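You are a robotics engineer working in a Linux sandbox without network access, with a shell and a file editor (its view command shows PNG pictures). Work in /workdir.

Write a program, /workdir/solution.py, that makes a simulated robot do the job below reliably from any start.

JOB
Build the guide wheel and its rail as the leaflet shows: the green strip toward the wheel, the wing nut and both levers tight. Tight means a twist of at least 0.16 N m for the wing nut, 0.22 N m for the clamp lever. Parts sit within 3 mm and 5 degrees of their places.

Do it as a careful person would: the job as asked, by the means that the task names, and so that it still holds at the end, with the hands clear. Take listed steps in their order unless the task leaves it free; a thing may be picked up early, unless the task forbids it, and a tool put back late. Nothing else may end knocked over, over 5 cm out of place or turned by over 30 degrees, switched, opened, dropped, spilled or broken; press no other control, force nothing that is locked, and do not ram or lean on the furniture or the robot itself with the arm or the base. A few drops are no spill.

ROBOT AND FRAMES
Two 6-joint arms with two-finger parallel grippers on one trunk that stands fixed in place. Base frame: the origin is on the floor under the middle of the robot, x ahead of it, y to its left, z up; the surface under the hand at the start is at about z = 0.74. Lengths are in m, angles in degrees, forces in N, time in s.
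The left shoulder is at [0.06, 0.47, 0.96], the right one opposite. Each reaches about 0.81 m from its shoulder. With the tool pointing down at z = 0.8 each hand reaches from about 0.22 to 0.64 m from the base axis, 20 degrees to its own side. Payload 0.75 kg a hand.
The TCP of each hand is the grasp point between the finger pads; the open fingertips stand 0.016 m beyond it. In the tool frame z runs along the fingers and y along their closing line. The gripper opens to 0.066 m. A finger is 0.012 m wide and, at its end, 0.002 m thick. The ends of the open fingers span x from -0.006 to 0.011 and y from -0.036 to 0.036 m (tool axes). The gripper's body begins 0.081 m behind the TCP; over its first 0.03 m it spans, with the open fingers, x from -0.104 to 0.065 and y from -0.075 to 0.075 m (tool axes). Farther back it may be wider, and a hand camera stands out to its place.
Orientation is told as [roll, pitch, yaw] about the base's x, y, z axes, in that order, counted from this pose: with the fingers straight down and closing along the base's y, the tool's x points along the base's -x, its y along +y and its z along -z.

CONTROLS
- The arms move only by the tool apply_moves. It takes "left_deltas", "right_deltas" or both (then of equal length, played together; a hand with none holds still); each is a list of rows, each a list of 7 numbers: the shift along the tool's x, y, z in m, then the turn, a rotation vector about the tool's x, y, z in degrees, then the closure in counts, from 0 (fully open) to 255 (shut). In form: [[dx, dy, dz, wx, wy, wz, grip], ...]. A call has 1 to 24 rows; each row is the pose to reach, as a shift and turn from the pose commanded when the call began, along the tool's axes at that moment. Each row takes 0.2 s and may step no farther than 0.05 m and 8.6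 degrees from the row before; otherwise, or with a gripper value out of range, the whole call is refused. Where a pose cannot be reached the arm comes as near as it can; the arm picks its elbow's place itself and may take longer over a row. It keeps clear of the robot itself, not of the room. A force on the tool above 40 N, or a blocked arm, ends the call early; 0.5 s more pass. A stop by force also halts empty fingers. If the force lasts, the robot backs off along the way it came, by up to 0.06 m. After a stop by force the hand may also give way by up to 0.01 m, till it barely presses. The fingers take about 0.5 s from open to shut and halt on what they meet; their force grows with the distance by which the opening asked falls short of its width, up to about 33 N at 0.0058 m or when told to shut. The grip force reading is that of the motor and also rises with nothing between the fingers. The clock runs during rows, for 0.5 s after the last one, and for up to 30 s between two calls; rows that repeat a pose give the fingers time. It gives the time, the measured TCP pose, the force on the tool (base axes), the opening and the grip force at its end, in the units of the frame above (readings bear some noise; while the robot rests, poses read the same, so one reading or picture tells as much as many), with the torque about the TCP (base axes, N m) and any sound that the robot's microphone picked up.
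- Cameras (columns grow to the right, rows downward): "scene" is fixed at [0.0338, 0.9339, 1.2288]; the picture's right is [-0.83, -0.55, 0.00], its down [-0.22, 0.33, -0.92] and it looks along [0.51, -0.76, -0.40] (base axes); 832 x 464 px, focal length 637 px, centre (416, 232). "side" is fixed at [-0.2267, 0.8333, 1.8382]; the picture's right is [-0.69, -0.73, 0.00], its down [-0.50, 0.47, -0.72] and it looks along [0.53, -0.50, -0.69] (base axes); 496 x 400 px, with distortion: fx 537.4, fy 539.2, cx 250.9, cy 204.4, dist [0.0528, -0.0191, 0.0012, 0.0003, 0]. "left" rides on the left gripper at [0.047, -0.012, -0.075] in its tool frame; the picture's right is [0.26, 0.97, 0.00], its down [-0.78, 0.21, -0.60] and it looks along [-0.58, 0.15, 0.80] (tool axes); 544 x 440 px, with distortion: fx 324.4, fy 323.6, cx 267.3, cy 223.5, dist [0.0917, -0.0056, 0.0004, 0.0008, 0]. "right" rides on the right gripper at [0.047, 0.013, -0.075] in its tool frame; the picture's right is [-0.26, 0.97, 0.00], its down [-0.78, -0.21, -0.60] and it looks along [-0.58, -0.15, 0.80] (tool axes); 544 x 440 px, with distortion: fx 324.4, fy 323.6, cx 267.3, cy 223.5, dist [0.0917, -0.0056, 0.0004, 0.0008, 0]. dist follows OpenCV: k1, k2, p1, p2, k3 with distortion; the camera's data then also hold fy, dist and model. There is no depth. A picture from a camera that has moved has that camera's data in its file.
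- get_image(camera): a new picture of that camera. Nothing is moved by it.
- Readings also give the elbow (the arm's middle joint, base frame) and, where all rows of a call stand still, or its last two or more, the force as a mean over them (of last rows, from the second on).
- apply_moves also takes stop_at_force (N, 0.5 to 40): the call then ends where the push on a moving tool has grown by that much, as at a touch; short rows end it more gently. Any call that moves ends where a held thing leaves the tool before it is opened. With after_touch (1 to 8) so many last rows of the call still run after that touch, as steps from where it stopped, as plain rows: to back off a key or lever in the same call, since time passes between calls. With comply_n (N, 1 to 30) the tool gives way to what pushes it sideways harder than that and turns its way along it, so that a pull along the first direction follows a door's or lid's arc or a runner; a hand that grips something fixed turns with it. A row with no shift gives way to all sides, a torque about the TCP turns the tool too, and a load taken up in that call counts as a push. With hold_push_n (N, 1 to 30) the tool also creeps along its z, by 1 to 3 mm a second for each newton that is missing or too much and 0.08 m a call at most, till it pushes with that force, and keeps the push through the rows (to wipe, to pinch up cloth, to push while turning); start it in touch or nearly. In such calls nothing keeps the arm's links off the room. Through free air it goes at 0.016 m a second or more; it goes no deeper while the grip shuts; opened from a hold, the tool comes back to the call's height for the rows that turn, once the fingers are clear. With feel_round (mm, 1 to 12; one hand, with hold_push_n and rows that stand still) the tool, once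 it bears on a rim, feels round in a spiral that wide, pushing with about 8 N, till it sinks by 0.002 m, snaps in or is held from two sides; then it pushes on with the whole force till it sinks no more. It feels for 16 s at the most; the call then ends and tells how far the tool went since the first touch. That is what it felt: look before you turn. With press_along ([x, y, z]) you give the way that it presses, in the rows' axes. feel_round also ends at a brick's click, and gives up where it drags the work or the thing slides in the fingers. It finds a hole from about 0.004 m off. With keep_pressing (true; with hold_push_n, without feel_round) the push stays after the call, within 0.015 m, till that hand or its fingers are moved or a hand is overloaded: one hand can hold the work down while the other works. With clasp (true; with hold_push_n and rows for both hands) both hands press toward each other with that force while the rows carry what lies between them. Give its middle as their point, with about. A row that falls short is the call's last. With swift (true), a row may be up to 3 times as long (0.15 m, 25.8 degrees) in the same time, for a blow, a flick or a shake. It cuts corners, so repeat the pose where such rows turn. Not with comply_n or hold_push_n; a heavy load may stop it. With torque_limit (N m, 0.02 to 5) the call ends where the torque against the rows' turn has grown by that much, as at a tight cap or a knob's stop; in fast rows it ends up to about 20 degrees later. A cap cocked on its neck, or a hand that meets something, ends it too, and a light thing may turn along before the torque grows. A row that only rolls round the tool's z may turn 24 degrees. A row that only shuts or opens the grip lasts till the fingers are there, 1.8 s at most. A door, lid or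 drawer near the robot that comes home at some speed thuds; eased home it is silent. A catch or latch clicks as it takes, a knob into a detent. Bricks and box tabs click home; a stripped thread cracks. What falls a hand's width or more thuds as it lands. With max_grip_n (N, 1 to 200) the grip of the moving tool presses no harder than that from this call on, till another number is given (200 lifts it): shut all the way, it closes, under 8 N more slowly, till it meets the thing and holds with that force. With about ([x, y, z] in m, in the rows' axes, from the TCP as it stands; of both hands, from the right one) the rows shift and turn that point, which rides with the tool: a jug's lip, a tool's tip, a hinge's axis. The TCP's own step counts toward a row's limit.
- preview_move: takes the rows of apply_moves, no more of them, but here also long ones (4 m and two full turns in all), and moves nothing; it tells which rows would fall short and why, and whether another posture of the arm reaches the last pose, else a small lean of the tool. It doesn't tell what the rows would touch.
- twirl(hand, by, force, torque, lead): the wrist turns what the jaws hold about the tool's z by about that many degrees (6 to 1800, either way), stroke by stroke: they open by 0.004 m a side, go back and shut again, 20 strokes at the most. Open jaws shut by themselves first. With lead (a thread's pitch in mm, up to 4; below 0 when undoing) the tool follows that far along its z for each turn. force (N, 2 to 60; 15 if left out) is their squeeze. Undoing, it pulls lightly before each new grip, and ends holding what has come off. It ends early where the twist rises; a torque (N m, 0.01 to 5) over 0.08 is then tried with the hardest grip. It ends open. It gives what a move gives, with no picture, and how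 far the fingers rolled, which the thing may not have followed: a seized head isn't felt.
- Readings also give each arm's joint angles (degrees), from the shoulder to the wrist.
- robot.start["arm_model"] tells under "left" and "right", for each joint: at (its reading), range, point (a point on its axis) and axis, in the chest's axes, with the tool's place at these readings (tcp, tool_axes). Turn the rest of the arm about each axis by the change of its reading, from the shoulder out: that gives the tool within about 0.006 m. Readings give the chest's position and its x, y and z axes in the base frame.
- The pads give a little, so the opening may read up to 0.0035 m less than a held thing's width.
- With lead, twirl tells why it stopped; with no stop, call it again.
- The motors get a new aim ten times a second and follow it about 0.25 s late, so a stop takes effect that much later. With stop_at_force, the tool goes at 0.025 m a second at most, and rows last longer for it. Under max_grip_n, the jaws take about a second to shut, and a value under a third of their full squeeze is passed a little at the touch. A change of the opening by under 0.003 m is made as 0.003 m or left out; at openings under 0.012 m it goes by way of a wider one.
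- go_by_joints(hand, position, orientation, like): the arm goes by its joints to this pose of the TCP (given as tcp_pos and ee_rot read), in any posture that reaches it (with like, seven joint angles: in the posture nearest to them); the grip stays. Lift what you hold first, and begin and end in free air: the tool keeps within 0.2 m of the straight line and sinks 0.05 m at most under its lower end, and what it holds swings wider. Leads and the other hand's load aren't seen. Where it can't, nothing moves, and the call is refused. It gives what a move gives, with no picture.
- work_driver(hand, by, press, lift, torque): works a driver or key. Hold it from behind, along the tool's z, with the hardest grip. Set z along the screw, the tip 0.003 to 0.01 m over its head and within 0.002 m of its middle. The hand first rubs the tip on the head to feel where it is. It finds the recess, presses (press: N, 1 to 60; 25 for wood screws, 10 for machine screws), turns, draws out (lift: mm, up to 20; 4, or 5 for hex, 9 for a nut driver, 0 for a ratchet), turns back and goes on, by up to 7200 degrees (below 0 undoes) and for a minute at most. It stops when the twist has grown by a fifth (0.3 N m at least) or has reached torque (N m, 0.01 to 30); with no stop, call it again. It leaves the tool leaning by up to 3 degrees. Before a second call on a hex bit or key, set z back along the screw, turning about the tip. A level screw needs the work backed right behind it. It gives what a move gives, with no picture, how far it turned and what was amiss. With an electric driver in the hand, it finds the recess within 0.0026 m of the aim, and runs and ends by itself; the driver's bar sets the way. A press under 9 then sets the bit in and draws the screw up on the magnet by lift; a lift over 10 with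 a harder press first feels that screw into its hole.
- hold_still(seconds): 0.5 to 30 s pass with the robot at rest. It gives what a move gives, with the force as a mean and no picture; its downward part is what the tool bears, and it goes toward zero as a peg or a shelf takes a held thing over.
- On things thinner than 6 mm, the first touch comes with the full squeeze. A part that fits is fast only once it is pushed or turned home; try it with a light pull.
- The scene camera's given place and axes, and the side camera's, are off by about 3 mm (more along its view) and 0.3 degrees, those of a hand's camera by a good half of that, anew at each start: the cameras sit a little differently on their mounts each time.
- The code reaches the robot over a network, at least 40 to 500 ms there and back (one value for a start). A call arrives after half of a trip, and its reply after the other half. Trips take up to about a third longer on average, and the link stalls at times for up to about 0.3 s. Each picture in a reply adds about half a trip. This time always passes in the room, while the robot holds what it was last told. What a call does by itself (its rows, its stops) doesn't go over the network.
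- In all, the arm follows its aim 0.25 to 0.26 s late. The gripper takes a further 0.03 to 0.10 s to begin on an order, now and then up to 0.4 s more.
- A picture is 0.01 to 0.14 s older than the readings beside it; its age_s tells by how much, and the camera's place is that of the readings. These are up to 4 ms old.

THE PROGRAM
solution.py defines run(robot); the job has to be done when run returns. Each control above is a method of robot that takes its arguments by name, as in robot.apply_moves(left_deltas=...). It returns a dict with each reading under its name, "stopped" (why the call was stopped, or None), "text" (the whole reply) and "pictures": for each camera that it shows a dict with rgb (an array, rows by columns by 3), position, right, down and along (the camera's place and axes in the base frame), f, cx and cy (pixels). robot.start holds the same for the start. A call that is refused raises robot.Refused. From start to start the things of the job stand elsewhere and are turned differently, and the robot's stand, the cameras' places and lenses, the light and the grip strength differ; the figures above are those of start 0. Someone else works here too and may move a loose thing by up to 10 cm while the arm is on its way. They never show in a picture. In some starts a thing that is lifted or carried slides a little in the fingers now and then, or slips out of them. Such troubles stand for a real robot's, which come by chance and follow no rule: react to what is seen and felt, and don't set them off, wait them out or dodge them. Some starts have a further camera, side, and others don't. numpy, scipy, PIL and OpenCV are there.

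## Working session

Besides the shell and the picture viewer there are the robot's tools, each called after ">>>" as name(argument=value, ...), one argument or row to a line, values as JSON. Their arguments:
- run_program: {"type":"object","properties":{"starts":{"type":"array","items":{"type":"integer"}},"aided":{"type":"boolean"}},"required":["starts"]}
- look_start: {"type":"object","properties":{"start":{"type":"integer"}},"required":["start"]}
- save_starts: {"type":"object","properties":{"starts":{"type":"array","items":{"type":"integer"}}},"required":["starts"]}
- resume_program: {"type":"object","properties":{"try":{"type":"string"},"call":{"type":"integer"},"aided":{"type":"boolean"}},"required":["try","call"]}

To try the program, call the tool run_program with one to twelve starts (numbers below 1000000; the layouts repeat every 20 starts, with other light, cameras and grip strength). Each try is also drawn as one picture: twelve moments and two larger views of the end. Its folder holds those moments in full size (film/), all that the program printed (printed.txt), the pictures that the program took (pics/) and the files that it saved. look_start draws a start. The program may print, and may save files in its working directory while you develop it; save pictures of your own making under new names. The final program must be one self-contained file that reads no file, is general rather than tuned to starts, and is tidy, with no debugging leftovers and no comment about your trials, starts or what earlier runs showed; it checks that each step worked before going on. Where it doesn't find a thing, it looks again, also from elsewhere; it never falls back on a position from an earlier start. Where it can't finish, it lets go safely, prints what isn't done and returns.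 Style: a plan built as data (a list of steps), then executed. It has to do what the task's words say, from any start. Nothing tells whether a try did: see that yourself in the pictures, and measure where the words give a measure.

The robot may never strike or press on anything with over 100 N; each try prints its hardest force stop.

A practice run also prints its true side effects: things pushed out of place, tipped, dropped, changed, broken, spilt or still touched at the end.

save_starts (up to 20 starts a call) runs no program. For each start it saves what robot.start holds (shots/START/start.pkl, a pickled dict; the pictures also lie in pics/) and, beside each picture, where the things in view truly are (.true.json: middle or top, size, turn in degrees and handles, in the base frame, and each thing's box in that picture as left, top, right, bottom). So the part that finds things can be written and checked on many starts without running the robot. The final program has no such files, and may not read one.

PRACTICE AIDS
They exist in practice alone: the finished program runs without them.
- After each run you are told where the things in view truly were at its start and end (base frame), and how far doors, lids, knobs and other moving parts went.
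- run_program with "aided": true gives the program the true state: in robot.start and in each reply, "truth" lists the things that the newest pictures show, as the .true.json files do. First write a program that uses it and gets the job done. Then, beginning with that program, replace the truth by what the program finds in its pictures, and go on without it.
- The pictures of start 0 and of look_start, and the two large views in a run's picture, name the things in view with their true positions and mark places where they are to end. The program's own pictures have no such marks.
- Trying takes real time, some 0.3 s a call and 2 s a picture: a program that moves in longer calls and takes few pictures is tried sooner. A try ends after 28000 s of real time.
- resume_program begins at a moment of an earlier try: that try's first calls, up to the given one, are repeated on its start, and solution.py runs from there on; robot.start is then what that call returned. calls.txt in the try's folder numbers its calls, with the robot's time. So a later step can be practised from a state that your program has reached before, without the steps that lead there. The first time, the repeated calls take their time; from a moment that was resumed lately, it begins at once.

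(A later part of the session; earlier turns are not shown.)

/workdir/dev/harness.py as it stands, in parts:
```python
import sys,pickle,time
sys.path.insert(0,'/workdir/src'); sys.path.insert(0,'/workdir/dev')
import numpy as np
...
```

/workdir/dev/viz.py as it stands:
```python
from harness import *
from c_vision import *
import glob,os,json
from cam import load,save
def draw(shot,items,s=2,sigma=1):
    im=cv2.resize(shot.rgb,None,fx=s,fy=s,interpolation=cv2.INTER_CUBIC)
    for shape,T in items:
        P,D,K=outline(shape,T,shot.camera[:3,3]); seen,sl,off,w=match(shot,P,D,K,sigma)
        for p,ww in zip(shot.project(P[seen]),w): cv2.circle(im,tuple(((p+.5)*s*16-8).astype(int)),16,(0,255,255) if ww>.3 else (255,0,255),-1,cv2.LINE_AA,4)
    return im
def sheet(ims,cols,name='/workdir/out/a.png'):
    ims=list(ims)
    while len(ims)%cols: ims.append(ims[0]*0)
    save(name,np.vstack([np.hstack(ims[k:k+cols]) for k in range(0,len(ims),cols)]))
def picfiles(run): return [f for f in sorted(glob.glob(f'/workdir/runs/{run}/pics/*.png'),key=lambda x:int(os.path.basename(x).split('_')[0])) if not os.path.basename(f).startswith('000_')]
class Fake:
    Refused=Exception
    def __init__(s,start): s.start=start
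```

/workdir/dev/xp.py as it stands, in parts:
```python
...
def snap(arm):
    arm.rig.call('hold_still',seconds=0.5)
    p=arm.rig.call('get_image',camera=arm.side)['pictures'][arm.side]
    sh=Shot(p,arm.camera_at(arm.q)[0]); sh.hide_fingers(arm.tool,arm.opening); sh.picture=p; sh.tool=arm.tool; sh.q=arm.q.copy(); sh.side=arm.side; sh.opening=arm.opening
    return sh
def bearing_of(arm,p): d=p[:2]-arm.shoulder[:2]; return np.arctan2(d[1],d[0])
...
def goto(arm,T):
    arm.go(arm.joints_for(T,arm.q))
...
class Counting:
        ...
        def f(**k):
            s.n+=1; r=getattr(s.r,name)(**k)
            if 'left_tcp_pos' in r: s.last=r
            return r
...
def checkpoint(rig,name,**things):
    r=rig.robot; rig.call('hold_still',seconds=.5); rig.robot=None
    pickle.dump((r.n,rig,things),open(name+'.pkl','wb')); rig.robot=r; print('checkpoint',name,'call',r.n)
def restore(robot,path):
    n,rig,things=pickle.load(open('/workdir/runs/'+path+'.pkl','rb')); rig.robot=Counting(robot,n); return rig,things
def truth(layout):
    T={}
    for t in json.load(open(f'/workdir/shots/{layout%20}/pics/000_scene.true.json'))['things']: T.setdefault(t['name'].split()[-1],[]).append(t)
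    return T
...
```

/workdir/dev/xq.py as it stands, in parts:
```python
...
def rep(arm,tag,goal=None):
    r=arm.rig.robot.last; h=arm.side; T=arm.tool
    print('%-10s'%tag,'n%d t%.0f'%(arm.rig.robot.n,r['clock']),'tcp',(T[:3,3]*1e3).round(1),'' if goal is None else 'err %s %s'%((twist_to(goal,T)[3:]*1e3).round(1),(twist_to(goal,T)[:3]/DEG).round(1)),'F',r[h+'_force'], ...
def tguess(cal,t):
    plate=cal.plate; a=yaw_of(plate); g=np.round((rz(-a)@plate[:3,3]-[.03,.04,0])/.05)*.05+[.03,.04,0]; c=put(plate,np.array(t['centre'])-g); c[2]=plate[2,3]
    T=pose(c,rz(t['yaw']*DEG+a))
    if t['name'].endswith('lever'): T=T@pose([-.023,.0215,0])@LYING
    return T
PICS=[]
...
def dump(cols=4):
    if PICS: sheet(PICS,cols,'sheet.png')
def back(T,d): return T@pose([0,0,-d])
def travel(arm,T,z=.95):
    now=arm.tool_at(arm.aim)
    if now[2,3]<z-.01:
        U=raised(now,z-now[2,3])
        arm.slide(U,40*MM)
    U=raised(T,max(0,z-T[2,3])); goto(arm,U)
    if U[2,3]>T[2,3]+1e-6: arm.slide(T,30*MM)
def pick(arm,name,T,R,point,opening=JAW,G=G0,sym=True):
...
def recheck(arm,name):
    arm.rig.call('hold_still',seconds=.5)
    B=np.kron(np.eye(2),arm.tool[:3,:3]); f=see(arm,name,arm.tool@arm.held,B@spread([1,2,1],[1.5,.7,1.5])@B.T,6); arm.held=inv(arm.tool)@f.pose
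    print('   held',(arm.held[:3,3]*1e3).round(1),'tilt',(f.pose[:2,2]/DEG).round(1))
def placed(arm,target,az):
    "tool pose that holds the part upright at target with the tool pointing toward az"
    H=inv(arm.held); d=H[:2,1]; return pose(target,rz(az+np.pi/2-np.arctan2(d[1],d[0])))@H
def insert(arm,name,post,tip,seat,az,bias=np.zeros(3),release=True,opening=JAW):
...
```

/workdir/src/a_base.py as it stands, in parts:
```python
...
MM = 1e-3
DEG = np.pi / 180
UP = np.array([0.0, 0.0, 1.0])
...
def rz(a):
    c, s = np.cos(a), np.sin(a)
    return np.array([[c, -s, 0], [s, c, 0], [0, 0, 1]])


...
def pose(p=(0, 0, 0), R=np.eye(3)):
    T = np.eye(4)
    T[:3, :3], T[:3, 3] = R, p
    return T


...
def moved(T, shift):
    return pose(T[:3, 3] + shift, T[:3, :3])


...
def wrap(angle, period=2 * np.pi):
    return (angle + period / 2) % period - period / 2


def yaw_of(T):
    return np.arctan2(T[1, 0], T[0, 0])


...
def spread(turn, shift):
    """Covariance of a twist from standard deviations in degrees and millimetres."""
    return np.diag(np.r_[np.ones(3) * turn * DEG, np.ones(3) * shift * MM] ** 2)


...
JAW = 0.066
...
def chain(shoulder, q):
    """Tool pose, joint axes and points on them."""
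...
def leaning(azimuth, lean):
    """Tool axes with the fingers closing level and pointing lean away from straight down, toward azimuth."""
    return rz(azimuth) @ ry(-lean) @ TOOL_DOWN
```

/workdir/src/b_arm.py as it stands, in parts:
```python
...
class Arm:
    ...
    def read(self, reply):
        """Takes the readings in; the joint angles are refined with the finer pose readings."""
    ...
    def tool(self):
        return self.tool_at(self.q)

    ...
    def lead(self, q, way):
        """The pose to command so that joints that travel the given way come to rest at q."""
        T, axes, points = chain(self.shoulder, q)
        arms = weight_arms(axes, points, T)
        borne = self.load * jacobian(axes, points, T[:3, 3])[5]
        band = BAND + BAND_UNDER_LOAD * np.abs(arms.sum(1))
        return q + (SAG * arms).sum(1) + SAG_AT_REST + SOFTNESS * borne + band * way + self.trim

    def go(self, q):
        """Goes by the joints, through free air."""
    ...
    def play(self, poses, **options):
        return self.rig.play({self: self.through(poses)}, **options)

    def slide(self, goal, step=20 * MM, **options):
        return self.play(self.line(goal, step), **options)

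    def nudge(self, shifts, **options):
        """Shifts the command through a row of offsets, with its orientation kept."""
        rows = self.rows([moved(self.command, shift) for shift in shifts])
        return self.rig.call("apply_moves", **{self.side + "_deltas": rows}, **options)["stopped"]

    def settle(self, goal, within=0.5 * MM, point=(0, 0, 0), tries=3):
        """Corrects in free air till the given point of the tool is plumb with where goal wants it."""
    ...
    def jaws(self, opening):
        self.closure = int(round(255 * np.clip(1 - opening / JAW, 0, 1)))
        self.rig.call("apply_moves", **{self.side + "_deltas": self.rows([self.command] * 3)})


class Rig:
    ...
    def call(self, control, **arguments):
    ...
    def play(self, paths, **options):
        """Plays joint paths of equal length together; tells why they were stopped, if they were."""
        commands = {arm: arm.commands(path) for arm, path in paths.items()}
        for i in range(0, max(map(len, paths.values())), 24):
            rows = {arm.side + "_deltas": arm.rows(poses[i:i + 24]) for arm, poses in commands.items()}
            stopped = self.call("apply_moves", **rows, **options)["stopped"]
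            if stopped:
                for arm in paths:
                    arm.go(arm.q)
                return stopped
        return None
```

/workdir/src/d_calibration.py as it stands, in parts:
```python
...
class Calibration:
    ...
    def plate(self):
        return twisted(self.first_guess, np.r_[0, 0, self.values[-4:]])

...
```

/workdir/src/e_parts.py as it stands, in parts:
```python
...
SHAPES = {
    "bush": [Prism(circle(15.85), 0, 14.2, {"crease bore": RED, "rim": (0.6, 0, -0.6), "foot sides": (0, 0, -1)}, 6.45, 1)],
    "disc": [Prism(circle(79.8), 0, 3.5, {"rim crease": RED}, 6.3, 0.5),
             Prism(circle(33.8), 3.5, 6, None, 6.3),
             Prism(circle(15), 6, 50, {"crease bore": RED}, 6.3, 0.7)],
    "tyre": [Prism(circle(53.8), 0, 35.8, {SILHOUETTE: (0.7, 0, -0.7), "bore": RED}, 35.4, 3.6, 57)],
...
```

```bash
cd /workdir; d=$(ls -d runs/* | tail -1); echo $d; cut -c1-170 $d/printed.txt
```

```text
runs/014_start6
   see tyre 0.75/154 [ 0.   0.2 -0.1] [ 0.3 -0.2  0.4] sd [0.17 0.13 0.11]
at grasp   n141 t218 tcp [560.5 307.5 776.2] err [-0.3 -1.7  0.2] [-0.   0.  -0.3] F [-4.9, 2.0, 6.2] T [0.27, 0.15, 0.04] w 0.0357 0.2   
shut       n142 t220 tcp [562.1 307.6 776.5] err [ 1.4 -1.5  0.5] [-0.1 -0.5 -0.2] F [-1.6, -0.3, 4.4] T [0.3, 0.29, -0.01] w 0.0189 25.7   
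lifted     n143 t221 tcp [558.2 308.2 821.2] err [-2.6 -1.  -4.8] [-0.3  0.5  0.1] F [2.8, -2.8, -6.1] T [0.19, -0.19, 0.19] w 0.0185 26.1   
   see tyre 0.50/67 [ 0.2 -1.   0. ] [-1.3  0.6  1. ] sd [0.64 0.11 0.38]
   held [ 22.9 -44.8  27.1] tilt [ 0.  -0.7]
   see tyre 0.45/68 [ 0.3  0.5 -0.1] [-0.5  0.4  0.1] sd [0.51 0.35 0.36]
   held [ 22.9 -44.9  26.4] tilt [ 0.5 -0.9]
above      n156 t238 tcp [463.3  14.8 901.7] err [ 0.1 -0.6 -1.1] [ 1.   0.3 -0.4] F [-10.1, 10.9, -1.3] T [-0.17, -0.25, 0.05] w 0.0185 26.0   
z 122      n157 t239 tcp [462.1  16.2 893.3] err [-1.1  0.8 -3.5] [ 0.6 -0.1 -0.3] F [1.1, -2.8, 2.3] T [0.31, 0.05, -0.1] w 0.0185 26.1   
z 112      n158 t241 tcp [461.7  16.3 883.9] err [-1.5  0.8 -2.9] [ 0.6 -0.1 -0.4] F [2.0, -1.8, 2.2] T [0.29, 0.08, -0.06] w 0.0185 26.3   
z 100      n159 t242 tcp [462.1  15.7 871.3] err [-1.1  0.3 -3.6] [ 0.5 -0.  -0.4] F [0.9, -1.5, 2.5] T [0.3, 0.08, -0.13] w 0.0185 26.2   
z 78       n160 t244 tcp [461.   15.6 849.6] err [-2.2  0.2 -3.2] [ 0.5  0.  -0.5] F [1.8, -1.7, 2.7] T [0.27, 0.08, -0.1] w 0.0185 25.5   
z 48       n161 t247 tcp [461.3  15.4 821.8] err [-1.9 -0.  -1. ] [ 0.4 -0.  -0.7] F [0.7, 0.8, 6.8] T [0.4, 0.36, -0.27] w 0.0185 25.7   
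z 38       n162 t249 tcp [463.1  15.5 817.4] err [-0.2  0.1  4.1] [ 0.2 -0.4 -0.7] F [-5.4, 5.9, 9.8] T [0.49, 0.49, -0.37] w 0.0185 26.3   
   part at [-0.26  0.64 42.24]
   see tyre 0.56/72 [-0.9  1.1  0.2] [ 0.2 -0.5 -0.4] sd [0.65 0.39 0.46]
open       n165 t253 tcp [463.2  14.9 817.4]  F [-0.5, -1.9, 0.5] T [0.18, 0.17, -0.13] w 0.0266 0.1   
away       n166 t255 tcp [442.5  40.4 864. ]  F [10.2, -8.8, -6.1] T [-0.24, -0.17, 0.1] w 0.0266 0.1   
   see tyre 0.66/151 [0.1 0.2 0. ] [ 0.4 -0.4 -0.4] sd [0.13 0.2  0.11]
checkpoint tyre call 170
   see hub 0.67/175 [-0.1 -0.2 -0.2] [ 0.2 -0.7  0.2] sd [0.23 0.09 0.2 ]
at grasp   n178 t272 tcp [669.3 428.1 786. ] err [-0.6 -0.3  0.5] [ 0.  -0.2 -0. ] F [2.0, -0.6, 4.3] T [0.11, 0.28, -0.05] w 0.0655 0.1   
shut       n179 t274 tcp [669.1 427.6 785.6] err [-0.8 -0.8  0.1] [ 0.  -0.2  0.3] F [-7.9, 0.0, 5.2] T [-0.08, -0.35, -0.03] w 0.0514 25.8   
lifted     n180 t276 tcp [668.1 428.3 831. ] err [-1.8 -0.1 -4.5] [0.1 0.6 0.2] F [0.3, -0.4, -8.9] T [-0.12, -0.26, 0.09] w 0.0514 25.8   
   see hub 0.62/193 [ 0.  -0.7 -0. ] [0.5 0.  1. ] sd [0.11 0.06 0.06]
   held [19.6 -0.  40.9] tilt [-0.1  0.1]
   see hub 0.52/195 [0.  0.  0.1] [ 0.2  0.  -0.6] sd [0.12 0.1  0.07]
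   held [19.3  0.1 41.3] tilt [ 0.1 -0.2]
above      n190 t290 tcp [425.5  -9.2 920.3] err [ 0.5 -0.   6.8] [ 0.2  0.  -0.1] F [0.8, -1.5, 3.6] T [0.19, 0.22, 0.0] w 0.0514 26.2   
z 122      n191 t292 tcp [425.5  -8.8 906.6] err [ 0.4  0.4 -0.9] [ 0.2  0.1 -0.1] F [1.4, -1.4, 3.0] T [0.21, 0.18, -0.03] w 0.0514 25.9   
z 112      n192 t293 tcp [425.4  -9.  896.7] err [ 0.3  0.1 -0.8] [ 0.1 -0.  -0.1] F [0.5, -2.5, 4.1] T [0.23, 0.14, -0.02] w 0.0514 25.9   
z 100      n193 t295 tcp [425.1  -8.4 884. ] err [ 0.   0.7 -1.5] [ 0.2  0.1 -0.1] F [0.4, -2.2, 3.1] T [0.25, 0.13, -0.02] w 0.0514 26.3   
z 78       n194 t297 tcp [425.4  -8.8 862.6] err [ 0.4  0.3 -1. ] [ 0.1  0.1 -0.1] F [1.5, -2.3, 3.4] T [0.25, 0.13, -0.04] w 0.0514 25.7   
z 54       n195 t299 tcp [425.9  -9.6 842.7] err [ 0.8 -0.5  3.2] [-0.2 -0.2 -0.2] F [1.2, -1.1, 6.8] T [0.3, 0.13, 0.02] w 0.0514 26.3   
   part at [ 0.96 -0.68 57.18]
   see hub 0.47/195 [-0.   0.  -0.4] [ 0.2 -0.2  0. ] sd [0.1  0.1  0.07]
open       n198 t304 tcp [426.4  -9.6 842.7]  F [-0.4, -0.3, 0.7] T [0.06, 0.14, 0.0] w 0.0661 0.0   
away       n199 t306 tcp [411.1  10.6 894.7]  F [9.9, -12.5, -4.2] T [-0.23, -0.08, 0.04] w 0.0661 0.1   
   see hub 0.60/182 [-0.2 -0.2  0.1] [ 1.2 -1.1 -0. ] sd [0.16 0.16 0.17]
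checkpoint hub call 204
   see bearing 0.73/110 [ 0.  -0.   0.6] [0.3 0.  0.8] sd [0.55 0.17 0.59]
at grasp   n213 t325 tcp [ 361.2 -365.7  765.8] err [1.1 0.4 0.5] [ 0.1 -0.1 -0. ] F [-1.1, 0.6, 5.7] T [-0.04, 0.27, -0.07] w 0.0661 0.1   
shut       n214 t327 tcp [ 361.  -365.8  765.1] err [ 0.9  0.3 -0.3] [ 0.1  0.  -0.1] F [-4.9, -2.1, 3.9] T [0.13, -0.23, -0.1] w 0.0308 26.3   
lifted     n215 t330 tcp [ 360.1 -366.7  815.6] err [-0.  -0.6  0.3] [-0.2  0.3 -0.1] F [2.9, -0.4, -6.2] T [-0.01, 0.2, -0.04] w 0.0308 26.5   
   see bearing 0.77/142 [ 0.2 -0.3 -0. ] [0.5 0.2 0. ] sd [0.52 0.15 0.31]
   held [ 8.6  0.  22.8] tilt [-0.2  0.2]
   see bearing 0.74/142 [-0.1 -0.  -0. ] [-0.1 -0.2 -0.6] sd [0.39 0.39 0.32]
   held [ 8.6 -0.  22.9] tilt [-0.  -0.1]
above      n227 t346 tcp [426.3 -12.8 894.5] err [0.2 0.2 2.1] [-0.4  0.6  0.1] F [-9.5, -12.0, -1.0] T [0.16, -0.25, 0.01] w 0.0308 26.3   
z 122      n228 t347 tcp [426.  -13.1 886.2] err [-0.1 -0.  -0.3] [0.1 0.3 0. ] F [2.0, 1.9, 4.4] T [-0.22, 0.2, -0.02] w 0.0308 25.4   
z 112      n229 t349 tcp [426.1 -13.1 876. ] err [-0.  -0.  -0.5] [0.1 0.3 0. ] F [1.0, 1.9, 4.3] T [-0.18, 0.17, 0.0] w 0.0308 25.8   
z 100      n230 t350 tcp [425.9 -13.1 864.1] err [-0.2  0.  -0.4] [0.1 0.3 0. ] F [1.9, 1.2, 3.2] T [-0.21, 0.19, -0.01] w 0.0308 26.6   
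z 83       n231 t352 tcp [426.3 -12.8 853.2] err [0.2 0.3 5.7] [ 0.3  0.1 -0.1] F [0.7, -1.8, 12.1] T [-0.37, 0.36, 0.03] w 0.0308 26.0   
   part at [ 0.16  0.43 88.73]
   see bearing 0.51/142 [ 0.2 -0.1 -0.1] [ 0.1  0.2 -0.1] sd [0.45 0.44 0.35]
open       n234 t356 tcp [416.   -3.2 853.7]  F [-2.9, 0.1, 10.2] T [-0.4, 0.1, -0.1] w 0.0655 0.0   
away       n235 t358 tcp [412.3 -28.8 904.9]  F [9.9, 12.6, -3.0] T [0.2, -0.23, 0.05] w 0.0658 0.1   
   see bearing 0.38/117 [ 0.1 -0.2  0. ] [ 0.2 -0.7  2.3] sd [0.62 0.55 0.77]
checkpoint bearing call 240
   see spacer 0.84/71 [-0.   0.   0.3] [ 0.6 -0.1  0.3] sd [0.56 0.11 0.65]
at grasp   n249 t378 tcp [390.  465.2 761.6] err [ 1.  -0.3  0.3] [-0.1 -0.  -0.3] F [-2.9, -1.2, 5.8] T [-0.03, 0.27, 0.04] w 0.0661 0.0   
shut       n250 t380 tcp [389.7 466.5 761. ] err [ 0.8  1.1 -0.3] [-0.1  0.  -0. ] F [-2.6, 1.4, 2.7] T [0.02, -0.2, -0.05] w 0.0224 25.9   
lifted     n251 t382 tcp [387.6 466.4 810.5] err [-1.3  0.9 -0.8] [-0.1  0.2  0.3] F [-1.2, 0.3, -9.5] T [-0.05, -0.24, 0.07] w 0.0224 25.9   
   see spacer 0.81/73 [-0.1 -0.1  0. ] [ 0.1 -0.2  0.2] sd [0.34 0.13 0.27]
   held [ 7.3 -0.  19.3] tilt [0.  0.1]
   see spacer 0.77/73 [0.1 0.1 0. ] [-0.2  0.  -0.6] sd [0.27 0.24 0.26]
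   held [ 7.3 -0.  19.4] tilt [0.  0.1]
above      n264 t399 tcp [426.5 -10.  893. ] err [0.2 0.4 4.3] [ 0.   0.1 -0.3] F [-5.3, 7.5, 1.4] T [-0.11, -0.17, 0.02] w 0.0224 25.9   
z 122      n265 t401 tcp [426.3 -10.  882.3] err [ 0.1  0.5 -0.4] [-0.2 -0.  -0.3] F [1.4, -2.6, 4.5] T [0.25, 0.12, -0.04] w 0.0224 26.1   
z 112      n266 t402 tcp [426.6  -9.7 872.7] err [ 0.4  0.8 -0. ] [-0.  -0.2 -0.3] F [0.4, 1.4, 3.8] T [-0.07, 0.05, -0.02] w 0.0224 26.1   
z 99       n267 t404 tcp [426.8 -10.5 864.5] err [ 0.5 -0.   4.8] [ 0.1 -0.3 -0.3] F [0.1, -0.8, 13.0] T [0.27, 0.33, -0.01] w 0.0224 26.0   
   part at [  0.62   0.02 103.77]
   see spacer 0.39/71 [1.  1.6 0. ] [ 1.6 -1.5 -1.1] sd [0.7  0.62 0.6 ]
open       n270 t408 tcp [426.7 -10.4 864.5]  F [1.9, -2.8, -0.2] T [-0.02, 0.09, 0.01] w 0.0658 0.0   
away       n271 t411 tcp [413.7   6.5 916.8]  F [10.6, -14.0, -2.8] T [-0.24, -0.13, 0.01] w 0.0658 0.1   
   see spacer 0.35/75 [0.  0.1 0. ] [ 0.3 -0.1  1.9] sd [0.55 0.57 0.81]
checkpoint spacer call 274
```

```bash
cd /workdir; cat >> dev/xq.py <<'E'
def turn(arm,g,a0,a1,dz=0,step=6,**k):
    n=int(abs(a1-a0)/step)+1
    return arm.play([g(a,z) for a,z in zip(np.linspace(a0,a1,n+1)[1:],np.linspace(0,dz,n+1)[1:])],**k)
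E
cat > solution.py <<'E'
import sys; sys.path.insert(0,'/workdir/dev')
from xq import *
def run(robot):
    rig,th=restore(robot,'014_start6/spacer'); cal=th['cal']; tr=truth(6); axle=cal.plate[:3,3]; L,Rr=rig.arms['left'],rig.arms['right']
    try:
        arm=L; T=tguess(cal,tr['nut'][0]); R=leaning(yaw_of(T),20*DEG)
        pick(arm,'nut',T,R,UP*.015); pt=arm.held[:3,3]; az=bearing_of(arm,axle)
        g=lambda a,z:placed(arm,axle+UP*z,az+a*DEG)
        travel(arm,g(0,.15),.92); recheck(arm,'nut'); pt=arm.held[:3,3]
        arm.slide(g(45,.14)); arm.slide(g(45,.136),4*MM); arm.settle(g(45,.13),point=pt); rep(arm,'above',g(45,.13)); checkpoint(rig,'nut_above',cal=cal)
        part=lambda:print('     part',((put(arm.tool,pt)-axle)*1e3).round(1))
        for z in (.130,.126,.123,.120): arm.slide(g(45,z),2*MM); rep(arm,'z',g(45,z)); part()
        recheck(arm,'nut')
        for a in (30,15,0,-15,-30,-45): turn(arm,lambda a,z:g(a,.120),a+15,a); rep(arm,'a%d'%a,g(a,.12)); part(); print(rig.robot.last['text'][-200:] if a==-45 else '',end='')
        recheck(arm,'nut'); checkpoint(rig,'nut_turned',cal=cal)
        for z in (.126,.130,.134,.14): arm.slide(g(-45,z),2*MM); rep(arm,'up',g(-45,z)); part()
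        recheck(arm,'nut')
    finally: dump(3)
E
```

```text
(no output)
```

>>> resume_program(
  try="014_start6",
  call=274,
)

```text
start 6: the program ran to its end; ended at 483 s after 50 calls; force stops 0; side effects: gw nut is still touched; picture: runs/015_start6/film.png
truly, at the start (base frame, m): bronze bush middle [0.538, -0.392, 0.747], turned -93.0 degrees; wheel disc middle [0.343, 0.253, 0.765], turned -130.0 degrees; wheel tyre middle [0.548, 0.269, 0.758], turned -176.0 degrees; wheel hub middle [0.673, 0.432, 0.759], turned -154.0 degrees; ball bearing middle [0.367, -0.364, 0.748], turned -95.0 degrees; black spacer middle [0.391, 0.467, 0.746], turned 11.0 degrees; guide rail middle [0.487, -0.24, 0.748], turned -2.0 degrees; post sleeve middle [0.658, -0.442, 0.761], turned -178.0 degrees; post sleeve middle [0.463, -0.376, 0.761], turned -100.0 degrees; wing nut middle [0.489, 0.461, 0.752], turned 56.0 degrees; clamp lever middle [0.331, -0.134, 0.752], turned 89.0 degrees; clamp lever middle [0.612, -0.079, 0.752], turned -42.0 degrees
truly, at the end (base frame, m): wheel disc middle [0.43, -0.01, 0.803], turned -147.0 degrees; wheel tyre middle [0.544, 0.271, 0.758], turned -175.0 degrees; wheel hub middle [0.43, -0.01, 0.803], turned 158.0 degrees; ball bearing middle [0.43, -0.01, 0.836], turned -62.0 degrees; black spacer middle [0.43, -0.01, 0.85], turned -40.0 degrees; guide rail middle [0.487, -0.24, 0.748], turned -2.0 degrees; post sleeve middle [0.658, -0.442, 0.761], turned -178.0 degrees; post sleeve middle [0.463, -0.376, 0.761], turned -100.0 degrees; wing nut middle [0.43, -0.01, 0.876], turned -97.0 degrees; clamp lever middle [0.331, -0.134, 0.752], turned 89.0 degrees; clamp lever middle [0.612, -0.079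, 0.752], turned -42.0 degrees; leaflet middle [0.802, -0.094, 0.873], turned -91.0 degrees
26.1   
     part [ -0.3  -0.7 127.3]
z          n304 t456 tcp [427.6 -11.7 885.3] err [-0.1 -0.1  4.5] [ 0.1 -0.2 -0.1] F [2.2, -5.5, 12.4] T [0.31, 0.29, 0.08] w 0.0227 26.3   
     part [ -0.   -0.  124.5]
   see nut 0.50/116 [ 0.2  0.3 -0.3] [-0.5  0.1  0.3] sd [0.32 0.1  0.27]
   held [ 8.1 -0.  19. ] tilt [ 0.1 -0.3]
a30        n308 t461 tcp [427.4 -11.7 885.5] err [-0.6  0.1  4.8] [ 0.1 -0.1 -0.1] F [8.4, -13.2, 3.6] T [0.47, -0.02, 0.1] w 0.0227 26.5   
     part [ -0.2   0.  124.7]
a15        n309 t463 tcp [427.4 -11.5 885.4] err [-0.6  0.5  4.7] [ 0.1 -0.2  0.1] F [8.4, -10.9, 3.7] T [0.33, 0.18, 0.08] w 0.0227 25.9   
     part [ -0.2   0.2 124.6]
a0         n310 t464 tcp [427.6 -11.5 885.2] err [-0.2  0.6  4.5] [-0.1 -0.1  0.1] F [8.9, -11.1, 3.5] T [0.39, 0.16, 0.01] w 0.0227 26.1   
     part [  0.    0.3 124.4]
a-15       n311 t466 tcp [427.8 -11.7 885.3] err [0.1 0.6 4.6] [-0.3 -0.  -0.1] F [-13.9, 16.9, 5.4] T [0.08, -0.34, 0.09] w 0.0231 26.0   
     part [  0.2   0.1 124.5]
a-30       n312 t467 tcp [427.8 -11.8 885.2] err [0.3 0.6 4.5] [ 0.1  0.1 -0. ] F [-15.0, 16.7, 4.8] T [-0.01, -0.35, 0.05] w 0.0231 25.9   
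     part [  0.3   0.3 124.4]
a-45       n313 t468 tcp [427.7 -11.9 885.1] err [0.3 0.6 4.4] [-0.1  0.   0. ] F [-15.3, 17.1, 3.3] T [-0.08, -0.41, 0.11] w 0.0231 25.8   
     part [  0.2   0.1 124.3]
0061, -0.4749, 1.2607]
left joints allow a turn about the tool's z of: [120.0, -230.0]
chest position: [0.0, 0.0001, 0.96]
chest axes: [[1.0, 0.0, 0.0001], [0.0, 1.0, -0.0001], [-0.0001, 0.0001, 1.0]]   see nut 0.45/118 [0.3 0.1 0.2] [0.  0.4 0.1] sd [0.11 0.33 0.27]
   held [ 8.4 -0.  18.7] tilt [ 0.2 -0.2]
checkpoint nut_turned call 317
up         n318 t475 tcp [427.5 -11.8 885.2] err [ 0.2  0.9 -1.3] [ 0.2  0.3 -0.1] F [-6.8, 7.1, -11.3] T [-0.33, -0.35, 0.13] w 0.0231 26.4   
     part [  0.    0.3 124.4]
up         n319 t476 tcp [427.5 -11.7 885.3] err [ 0.2  1.  -5.3] [0.5 0.1 0. ] F [3.0, -4.1, -11.8] T [-0.39, -0.06, 0.05] w 0.0231 26.0   
     part [  0.1   0.4 124.5]
up         n320 t478 tcp [427.4 -11.5 885.3] err [ 0.1  1.2 -9.2] [ 0.7  0.  -0. ] F [-4.3, 2.4, -17.8] T [-0.41, -0.19, 0.11] w 0.0231 26.3   
     part [  0.    0.8 124.5]
up         n321 t480 tcp [427.6 -10.4 888.9] err [  0.3   2.3 -11.7] [ 1.1  0.1 -0. ] F [-7.0, 7.7, -19.5] T [-0.37, -0.15, 0.09] w 0.0231 25.5   
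     part [  0.2   2.  128. ]
   see nut 0.45/118 [0.6 0.  0.2] [-0.2 -1.  -3. ] sd [0.11 0.37 0.3 ]
   held [ 8.4 -0.1 21.9] tilt [ 0.1 -1.8]
```

```bash
cd /workdir; d=$(ls -d runs/* | tail -1); echo $d; cut -c1-170 $d/printed.txt | head -32; cp $d/sheet.png out/a.png
```

```text
runs/015_start6
   see nut 0.63/107 [-0.   0.   0.1] [ 1.  -0.5  0. ] sd [0.22 0.39 0.58]
at grasp   n284 t427 tcp [490.6 457.  762. ] err [1.8 0.2 1.3] [-0.2 -0.2 -0.2] F [-2.5, 0.1, 4.4] T [0.09, 0.23, 0.16] w 0.0658 0.1   
shut       n285 t429 tcp [491.2 456.9 761.4] err [2.5 0.1 0.6] [-0.1 -0.4 -0.3] F [-2.2, -0.4, 5.1] T [0.13, 0.21, 0.08] w 0.0227 25.4   
lifted     n286 t431 tcp [488.  457.9 809. ] err [-0.7  1.1 -1.7] [0.1 0.2 0.1] F [1.4, 1.1, -6.8] T [-0.07, -0.23, -0.15] w 0.0227 25.7   
   see nut 0.50/116 [-0.4  0.2 -0.2] [-0.  -0.9  0.9] sd [0.17 0.29 0.28]
   held [ 7.6  0.  19.3] tilt [0.8 0.1]
   see nut 0.54/116 [0.3 0.2 0. ] [-0.4  0.3 -0.4] sd [0.23 0.24 0.27]
   held [ 7.8 -0.  19.2] tilt [ 0.2 -0.1]
above      n299 t448 tcp [427.3 -11.6 895.4] err [-0.4 -0.1  4.6] [ 0.1 -0.2  0.2] F [2.1, -3.9, 3.8] T [0.2, 0.23, 0.06] w 0.0227 26.2   
checkpoint nut_above call 300
z          n301 t452 tcp [427.  -12.3 889.7] err [-0.7 -0.7 -1.1] [ 0.  -0.2 -0.1] F [2.0, -4.6, 4.1] T [0.18, 0.24, 0.04] w 0.0227 25.9   
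     part [ -0.6  -0.7 128.9]
z          n302 t453 tcp [427.2 -12.6 888.4] err [-0.5 -1.   1.5] [-0.  -0.3 -0.1] F [1.3, -1.7, 6.2] T [0.21, 0.02, 0.05] w 0.0227 25.7   
     part [ -0.4  -1.  127.5]
z          n303 t455 tcp [427.3 -12.3 888.1] err [-0.4 -0.7  4.3] [ 0.  -0.3 -0.1] F [-5.4, 9.1, 6.4] T [0.04, 0.0, -0.01] w 0.0227 26.1   
     part [ -0.3  -0.7 127.3]
z          n304 t456 tcp [427.6 -11.7 885.3] err [-0.1 -0.1  4.5] [ 0.1 -0.2 -0.1] F [2.2, -5.5, 12.4] T [0.31, 0.29, 0.08] w 0.0227 26.3   
     part [ -0.   -0.  124.5]
   see nut 0.50/116 [ 0.2  0.3 -0.3] [-0.5  0.1  0.3] sd [0.32 0.1  0.27]
   held [ 8.1 -0.  19. ] tilt [ 0.1 -0.3]
a30        n308 t461 tcp [427.4 -11.7 885.5] err [-0.6  0.1  4.8] [ 0.1 -0.1 -0.1] F [8.4, -13.2, 3.6] T [0.47, -0.02, 0.1] w 0.0227 26.5   
     part [ -0.2   0.  124.7]
a15        n309 t463 tcp [427.4 -11.5 885.4] err [-0.6  0.5  4.7] [ 0.1 -0.2  0.1] F [8.4, -10.9, 3.7] T [0.33, 0.18, 0.08] w 0.0227 25.9   
     part [ -0.2   0.2 124.6]
a0         n310 t464 tcp [427.6 -11.5 885.2] err [-0.2  0.6  4.5] [-0.1 -0.1  0.1] F [8.9, -11.1, 3.5] T [0.39, 0.16, 0.01] w 0.0227 26.1   
     part [  0.    0.3 124.4]
a-15       n311 t466 tcp [427.8 -11.7 885.3] err [0.1 0.6 4.6] [-0.3 -0.  -0.1] F [-13.9, 16.9, 5.4] T [0.08, -0.34, 0.09] w 0.0231 26.0   
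     part [  0.2   0.1 124.5]
a-30       n312 t467 tcp [427.8 -11.8 885.2] err [0.3 0.6 4.5] [ 0.1  0.1 -0. ] F [-15.0, 16.7, 4.8] T [-0.01, -0.35, 0.05] w 0.0231 25.9   
     part [  0.3   0.3 124.4]
a-45       n313 t468 tcp [427.7 -11.9 885.1] err [0.3 0.6 4.4] [-0.1  0.   0. ] F [-15.3, 17.1, 3.3] T [-0.08, -0.41, 0.11] w 0.0231 25.8   
     part [  0.2   0.1 124.3]
```

View /workdir/out/a.png

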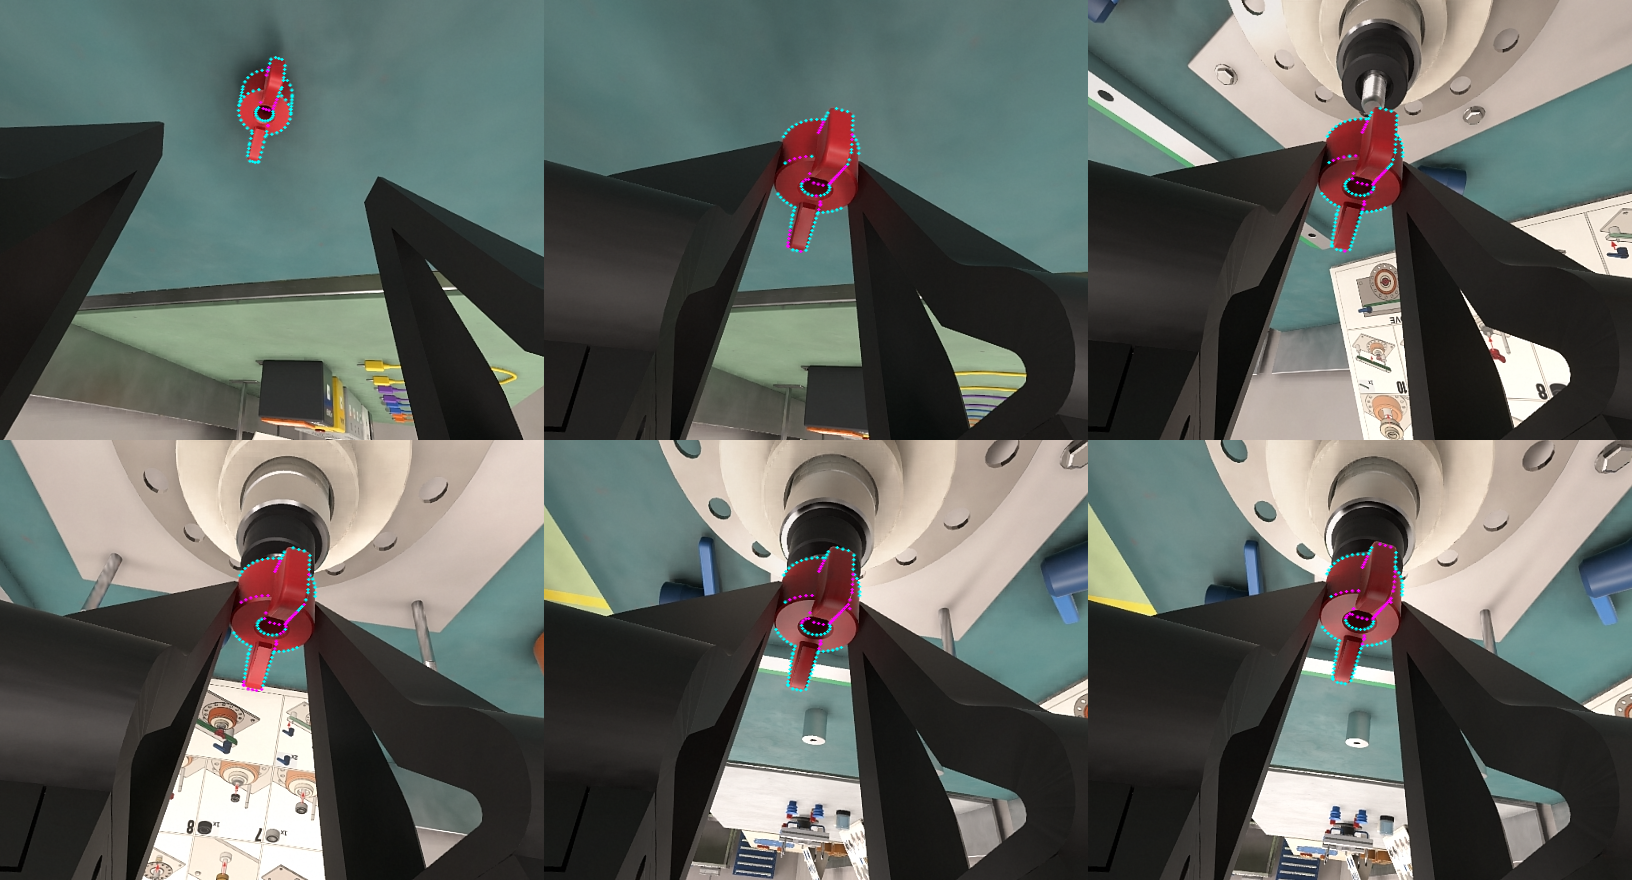

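```bash
cd /workdir; python3 - <<'E'
s=open('/workdir/src/b_arm.py').read()
s=s.replace('''    def nudge(self, shifts, **options):
        """Shifts the command through a row of offsets, with its orientation kept."""
        rows = self.rows([moved(self.command, shift) for shift in shifts])
        return self.rig.call("apply_moves", **{self.side + "_deltas": rows}, **options)["stopped"]
''','''    def send(self, rows, **options):
        stopped = self.rig.call("apply_moves", **{self.side + "_deltas": rows}, **options)["stopped"]
        if stopped:
            self.halted()
        return stopped

    def halted(self):
        """After a stop the command is taken to be where the arm has got to."""
        self.aim, self.command = self.q.copy(), chain(self.shoulder, self.lead(self.q, self.way))[0]

    def nudge(self, shifts, **options):
        """Shifts the command through a row of offsets, with its orientation kept."""
        return self.send(self.rows([moved(self.command, shift) for shift in shifts]), **options)

    def roll(self, angle, step=22 * DEG, **options):
        """Turns the last joint alone."""
        count = int(abs(angle) / step) + 1
        for first in range(0, count, 24):
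            turns = np.arange(1, min(24, count - first) + 1) * angle / count
            self.command = self.command @ pose(R=rz(turns[-1]))
            self.aim[5] += turns[-1]
            stopped = self.send([[0, 0, 0, 0, 0, float(turn / DEG), self.closure] for turn in turns], **options)
            if stopped:
                return stopped
        return None
''')
s=s.replace('''                    arm.go(arm.q)
''','''                    arm.halted()
''')
s=s.replace('''self.rig.call("apply_moves", **{self.side + "_deltas": self.rows([self.command] * 3)})''','''self.send(self.rows([self.command] * 3))''')
open('/workdir/src/b_arm.py','w').write(s)
E
cat > solution.py <<'E'
import sys; sys.path.insert(0,'/workdir/dev')
from xq import *
def run(robot):
    rig,th=restore(robot,'015_start6/nut_turned'); cal=th['cal']; axle=cal.plate[:3,3]; L,Rr=rig.arms['left'],rig.arms['right']
    try:
        arm=L; az=bearing_of(arm,axle); N=arm.tool@arm.held; N=pose([*axle[:2],N[2,3]],rz(yaw_of(N)))
        arm.slide(arm.tool,4*MM); arm.jaws(JAW); arm.slide(back(arm.tool,.04))
        R=leaning(az,20*DEG)
        def fork(z,roll): return pose([*axle[:2],z+.006],R)@pose([0,0,-.016],rz(roll))
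        goto(arm,back(fork(N[2,3],0),.03))
        def look():
            nonlocal N
            sh=snap(arm); f=max((Fit(sh,SHAPES['nut'],N@pose(R=rz(a*DEG)),spread([.3,.3,20],[1,1,1.5]),8) for a in range(-80,81,40)),key=lambda f:f.support)
            PICS.append(draw(sh,[(SHAPES['nut'],f.pose)],1)); N=pose([*axle[:2],f.pose[2,3]],rz(yaw_of(f.pose)))
            print('   nut %.2f'%f.score,((f.pose[:3,3]-axle)*1e3).round(1),'yaw rel %.0f'%(wrap(yaw_of(N)-az,np.pi)/DEG))
        look(); arm.slide(fork(N[2,3],0),5*MM); arm.settle(fork(N[2,3],0)); rep(arm,'fork',fork(N[2,3],0))
        def tz(): return arm.torque@arm.tool[:3,2]
        for k in range(18):
            w=wrap(az-yaw_of(N),np.pi)  # roll at which the wings lie along tool x
            w=wrap(w+70*DEG,np.pi)-70*DEG
            arm.roll(w-arm.aim[5]); arm.jaws(.033); o=[]; stop=None
            if k<11: stop=arm.roll(230*DEG if w<-65*DEG else 165*DEG-w,torque_limit=.15); o.append(tz())
            else:
                for i in range(int((165*DEG-w)/(10*DEG))):
                    arm.roll(10*DEG,5*DEG); o.append(tz())
                    if abs(o[-1])>.25: stop='mine'; break
            print(k,'from %.0f to %.0f'%(w/DEG,arm.q[5]/DEG),np.round(o,2),stop); rep(arm,'end',fork(N[2,3],arm.q[5]))
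            if stop: checkpoint(rig,'tight',cal=cal)
            arm.roll(-10*DEG); arm.jaws(JAW); arm.roll(-arm.aim[5]); z=N[2,3]; look()
            if stop: break
            arm.nudge([UP*max(-.001,min(0,fork(N[2,3],0)[2,3]-arm.tool[2,3]))])
            if k==10: checkpoint(rig,'k10',cal=cal,N=N)
    finally: dump(6)
E
```

```text
(no output)
```

>>> resume_program(
  try="015_start6",
  call=317,
  aided=true,
)

```text
start 6: the program ran to its end; ended at 714 s after 137 calls; force stops 0; side effects: none; picture: runs/016_start6/film.png
truly, at the start (base frame, m): bronze bush middle [0.538, -0.392, 0.747], turned -93.0 degrees; wheel disc middle [0.343, 0.253, 0.765], turned -130.0 degrees; wheel tyre middle [0.548, 0.269, 0.758], turned -176.0 degrees; wheel hub middle [0.673, 0.432, 0.759], turned -154.0 degrees; ball bearing middle [0.367, -0.364, 0.748], turned -95.0 degrees; black spacer middle [0.391, 0.467, 0.746], turned 11.0 degrees; guide rail middle [0.487, -0.24, 0.748], turned -2.0 degrees; post sleeve middle [0.658, -0.442, 0.761], turned -178.0 degrees; post sleeve middle [0.463, -0.376, 0.761], turned -100.0 degrees; wing nut middle [0.489, 0.461, 0.752], turned 56.0 degrees; clamp lever middle [0.331, -0.134, 0.752], turned 89.0 degrees; clamp lever middle [0.612, -0.079, 0.752], turned -42.0 degrees
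truly, at the end (base frame, m): wheel disc middle [0.43, -0.01, 0.803], turned -147.0 degrees; wheel tyre middle [0.544, 0.271, 0.758], turned -175.0 degrees; wheel hub middle [0.43, -0.01, 0.803], turned 158.0 degrees; ball bearing middle [0.43, -0.01, 0.836], turned -62.0 degrees; black spacer middle [0.43, -0.01, 0.85], turned -40.0 degrees; guide rail middle [0.487, -0.24, 0.748], turned -2.0 degrees; post sleeve middle [0.658, -0.442, 0.761], turned -178.0 degrees; post sleeve middle [0.463, -0.376, 0.761], turned -100.0 degrees; wing nut middle [0.43, -0.01, 0.869], turned 23.0 degrees; clamp lever middle [0.331, -0.134, 0.752], turned 89.0 degrees; clamp lever middle [0.612, -0.079, 0.752], turned -42.0 degrees; leaflet middle [0.802, -0.094, 0.873], turned -91.0 degrees
.05] None
end        n336 t508 tcp [423.9 -11.3 886.2] err [-0.1 -3.9  1. ] [-0.3 -0.3  0.3] F [-0.5, 1.3, 2.0] T [-0.19, -0.09, 0.04] w 0.0333 0.3   
   nut 0.49 [  0.    0.5 123.1] yaw rel -17
2 from 17 to 164 [-0.12] None
end        n345 t522 tcp [424.2  -9.8 882.5] err [ 0.3 -2.4 -1.7] [-0.4  0.1  0.6] F [-5.3, 4.0, 1.3] T [-0.2, -0.02, 0.09] w 0.0333 0.5   
   nut 0.46 [ -0.2   0.7 122.8] yaw rel 63
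3 from -63 to 164 [-0.09] None
end        n354 t539 tcp [426.1  -9.7 881.8] err [ 2.2 -2.4 -2.1] [-0.5 -0.3  0.6] F [6.0, -7.2, 2.1] T [-0.02, 0.07, 0.07] w 0.0333 0.4   
   nut 0.46 [ -0.3   0.6 122.3] yaw rel 62
4 from -62 to 164 [-0.17] None
end        n363 t556 tcp [431.6  -7.1 884. ] err [7.6 0.3 0.6] [-0.7 -0.5  1.1] F [-2.9, 4.8, -1.1] T [-0.28, -0.07, 0.14] w 0.0333 0.7   
   nut 0.45 [ -0.4   0.7 121.8] yaw rel 69
5 from -69 to 161 [0.01] None
end        n372 t574 tcp [426.7  -8.8 882.5] err [ 2.8 -1.4 -0.4] [-0.3 -0.1  0.7] F [0.2, 0.6, 0.8] T [0.09, -0.04, 0.02] w 0.0333 0.6   
   nut 0.45 [ -0.3   0.6 121.2] yaw rel 67
6 from -67 to 162 [-0.08] None
end        n381 t592 tcp [428.   -8.2 882.3] err [ 4.1 -0.9 -0. ] [-0.4 -0.3  0.8] F [3.7, -4.7, 2.7] T [0.24, 0.24, 0.07] w 0.0333 0.0   
   nut 0.47 [ -0.3   0.8 120.3] yaw rel 65
7 from -65 to 164 [0.01] None
end        n390 t608 tcp [427.5  -8.4 882. ] err [ 3.6 -1.   0.6] [-0.4 -0.2  0.8] F [0.6, 0.5, 1.0] T [0.2, 0.12, 0.0] w 0.0329 0.2   
   nut 0.45 [ -0.3   0.6 119.9] yaw rel 63
8 from -63 to 164 [-0.08] None
end        n399 t624 tcp [425.8  -8.9 880.9] err [ 1.8 -1.6 -0.1] [-0.2 -0.1  0.6] F [-1.6, 2.9, -1.0] T [-0.19, -0.04, 0.05] w 0.0336 0.2   
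   nut 0.47 [ -0.1   0.6 119.2] yaw rel 60
9 from -60 to 164 [-0.07] None
end        n408 t641 tcp [425.7  -9.  880.4] err [ 1.8 -1.6  0.1] [-0.3 -0.1  0.6] F [5.3, -6.7, 0.4] T [0.17, 0.26, 0.04] w 0.0325 0.3   
   nut 0.45 [ -0.1   0.8 118.7] yaw rel 63
10 from -63 to 164 [-0.03] None
end        n417 t657 tcp [426.3  -8.6 880.3] err [ 2.4 -1.2  0.5] [-0.3 -0.   0.7] F [1.1, -0.7, 2.5] T [0.22, 0.2, 0.02] w 0.0325 0.2   
   nut 0.46 [ -0.3   0.6 118.1] yaw rel 63
checkpoint k10 call 424
11 from -63 to 154 [-0.08 -0.09 -0.01 -0.01 -0.02 -0.08 -0.11 -0.03 -0.1  -0.04 -0.05 -0.02 -0.04 -0.13 -0.08 -0.11 -0.09 -0.1  -0.05 -0.15 -0.11 -0.34] mine
end        n448 t705 tcp [427.8  -7.6 879.7] err [ 3.8 -0.2  0.5] [-0.4  0.   0.9] F [2.7, -2.4, 3.5] T [0.0, 0.49, 0.22] w 0.0336 2.5   
checkpoint tight call 449
   nut 0.42 [ -0.    0.6 117.3] yaw rel 76
```

```bash
cd /workdir; d=$(ls -d runs/* | tail -1); echo $d; cut -c1-190 $d/printed.txt | head -32; python3 -c "
import cv2; a=cv2.imread('$d/sheet.png'); cv2.imwrite('out/a.png',cv2.resize(a,None,fx=.6,fy=.6,interpolation=cv2.INTER_AREA))"
```

```text
runs/016_start6
   nut 0.58 [ -0.3   0.4 124.4] yaw rel -30
fork       n324 t485 tcp [424.4  -7.3 885.8] err [0.4 0.1 0.3] [ 0.  -0.2 -0.1] F [-8.2, 11.9, 0.6] T [0.15, 0.22, 0.03] w 0.0661 0.1   
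0 from -150 to 79 [-0.03] None
end        n327 t492 tcp [423.8 -11.5 887. ] err [-0.1 -4.1  1.5] [-0.5 -0.4  0.3] F [3.5, -4.0, 3.4] T [0.24, 0.11, 0.05] w 0.0333 0.4   
   nut 0.51 [ -0.3   0.4 124. ] yaw rel -24
1 from -156 to 73 [-0.05] None
end        n336 t508 tcp [423.9 -11.3 886.2] err [-0.1 -3.9  1. ] [-0.3 -0.3  0.3] F [-0.5, 1.3, 2.0] T [-0.19, -0.09, 0.04] w 0.0333 0.3   
   nut 0.49 [  0.    0.5 123.1] yaw rel -17
2 from 17 to 164 [-0.12] None
end        n345 t522 tcp [424.2  -9.8 882.5] err [ 0.3 -2.4 -1.7] [-0.4  0.1  0.6] F [-5.3, 4.0, 1.3] T [-0.2, -0.02, 0.09] w 0.0333 0.5   
   nut 0.46 [ -0.2   0.7 122.8] yaw rel 63
3 from -63 to 164 [-0.09] None
end        n354 t539 tcp [426.1  -9.7 881.8] err [ 2.2 -2.4 -2.1] [-0.5 -0.3  0.6] F [6.0, -7.2, 2.1] T [-0.02, 0.07, 0.07] w 0.0333 0.4   
   nut 0.46 [ -0.3   0.6 122.3] yaw rel 62
4 from -62 to 164 [-0.17] None
end        n363 t556 tcp [431.6  -7.1 884. ] err [7.6 0.3 0.6] [-0.7 -0.5  1.1] F [-2.9, 4.8, -1.1] T [-0.28, -0.07, 0.14] w 0.0333 0.7   
   nut 0.45 [ -0.4   0.7 121.8] yaw rel 69
5 from -69 to 161 [0.01] None
end        n372 t574 tcp [426.7  -8.8 882.5] err [ 2.8 -1.4 -0.4] [-0.3 -0.1  0.7] F [0.2, 0.6, 0.8] T [0.09, -0.04, 0.02] w 0.0333 0.6   
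   nut 0.45 [ -0.3   0.6 121.2] yaw rel 67
6 from -67 to 162 [-0.08] None
end        n381 t592 tcp [428.   -8.2 882.3] err [ 4.1 -0.9 -0. ] [-0.4 -0.3  0.8] F [3.7, -4.7, 2.7] T [0.24, 0.24, 0.07] w 0.0333 0.0   
   nut 0.47 [ -0.3   0.8 120.3] yaw rel 65
7 from -65 to 164 [0.01] None
end        n390 t608 tcp [427.5  -8.4 882. ] err [ 3.6 -1.   0.6] [-0.4 -0.2  0.8] F [0.6, 0.5, 1.0] T [0.2, 0.12, 0.0] w 0.0329 0.2   
   nut 0.45 [ -0.3   0.6 119.9] yaw rel 63
8 from -63 to 164 [-0.08] None
end        n399 t624 tcp [425.8  -8.9 880.9] err [ 1.8 -1.6 -0.1] [-0.2 -0.1  0.6] F [-1.6, 2.9, -1.0] T [-0.19, -0.04, 0.05] w 0.0336 0.2   
   nut 0.47 [ -0.1   0.6 119.2] yaw rel 60
9 from -60 to 164 [-0.07] None
end        n408 t641 tcp [425.7  -9.  880.4] err [ 1.8 -1.6  0.1] [-0.3 -0.1  0.6] F [5.3, -6.7, 0.4] T [0.17, 0.26, 0.04] w 0.0325 0.3   
   nut 0.45 [ -0.1   0.8 118.7] yaw rel 63
```

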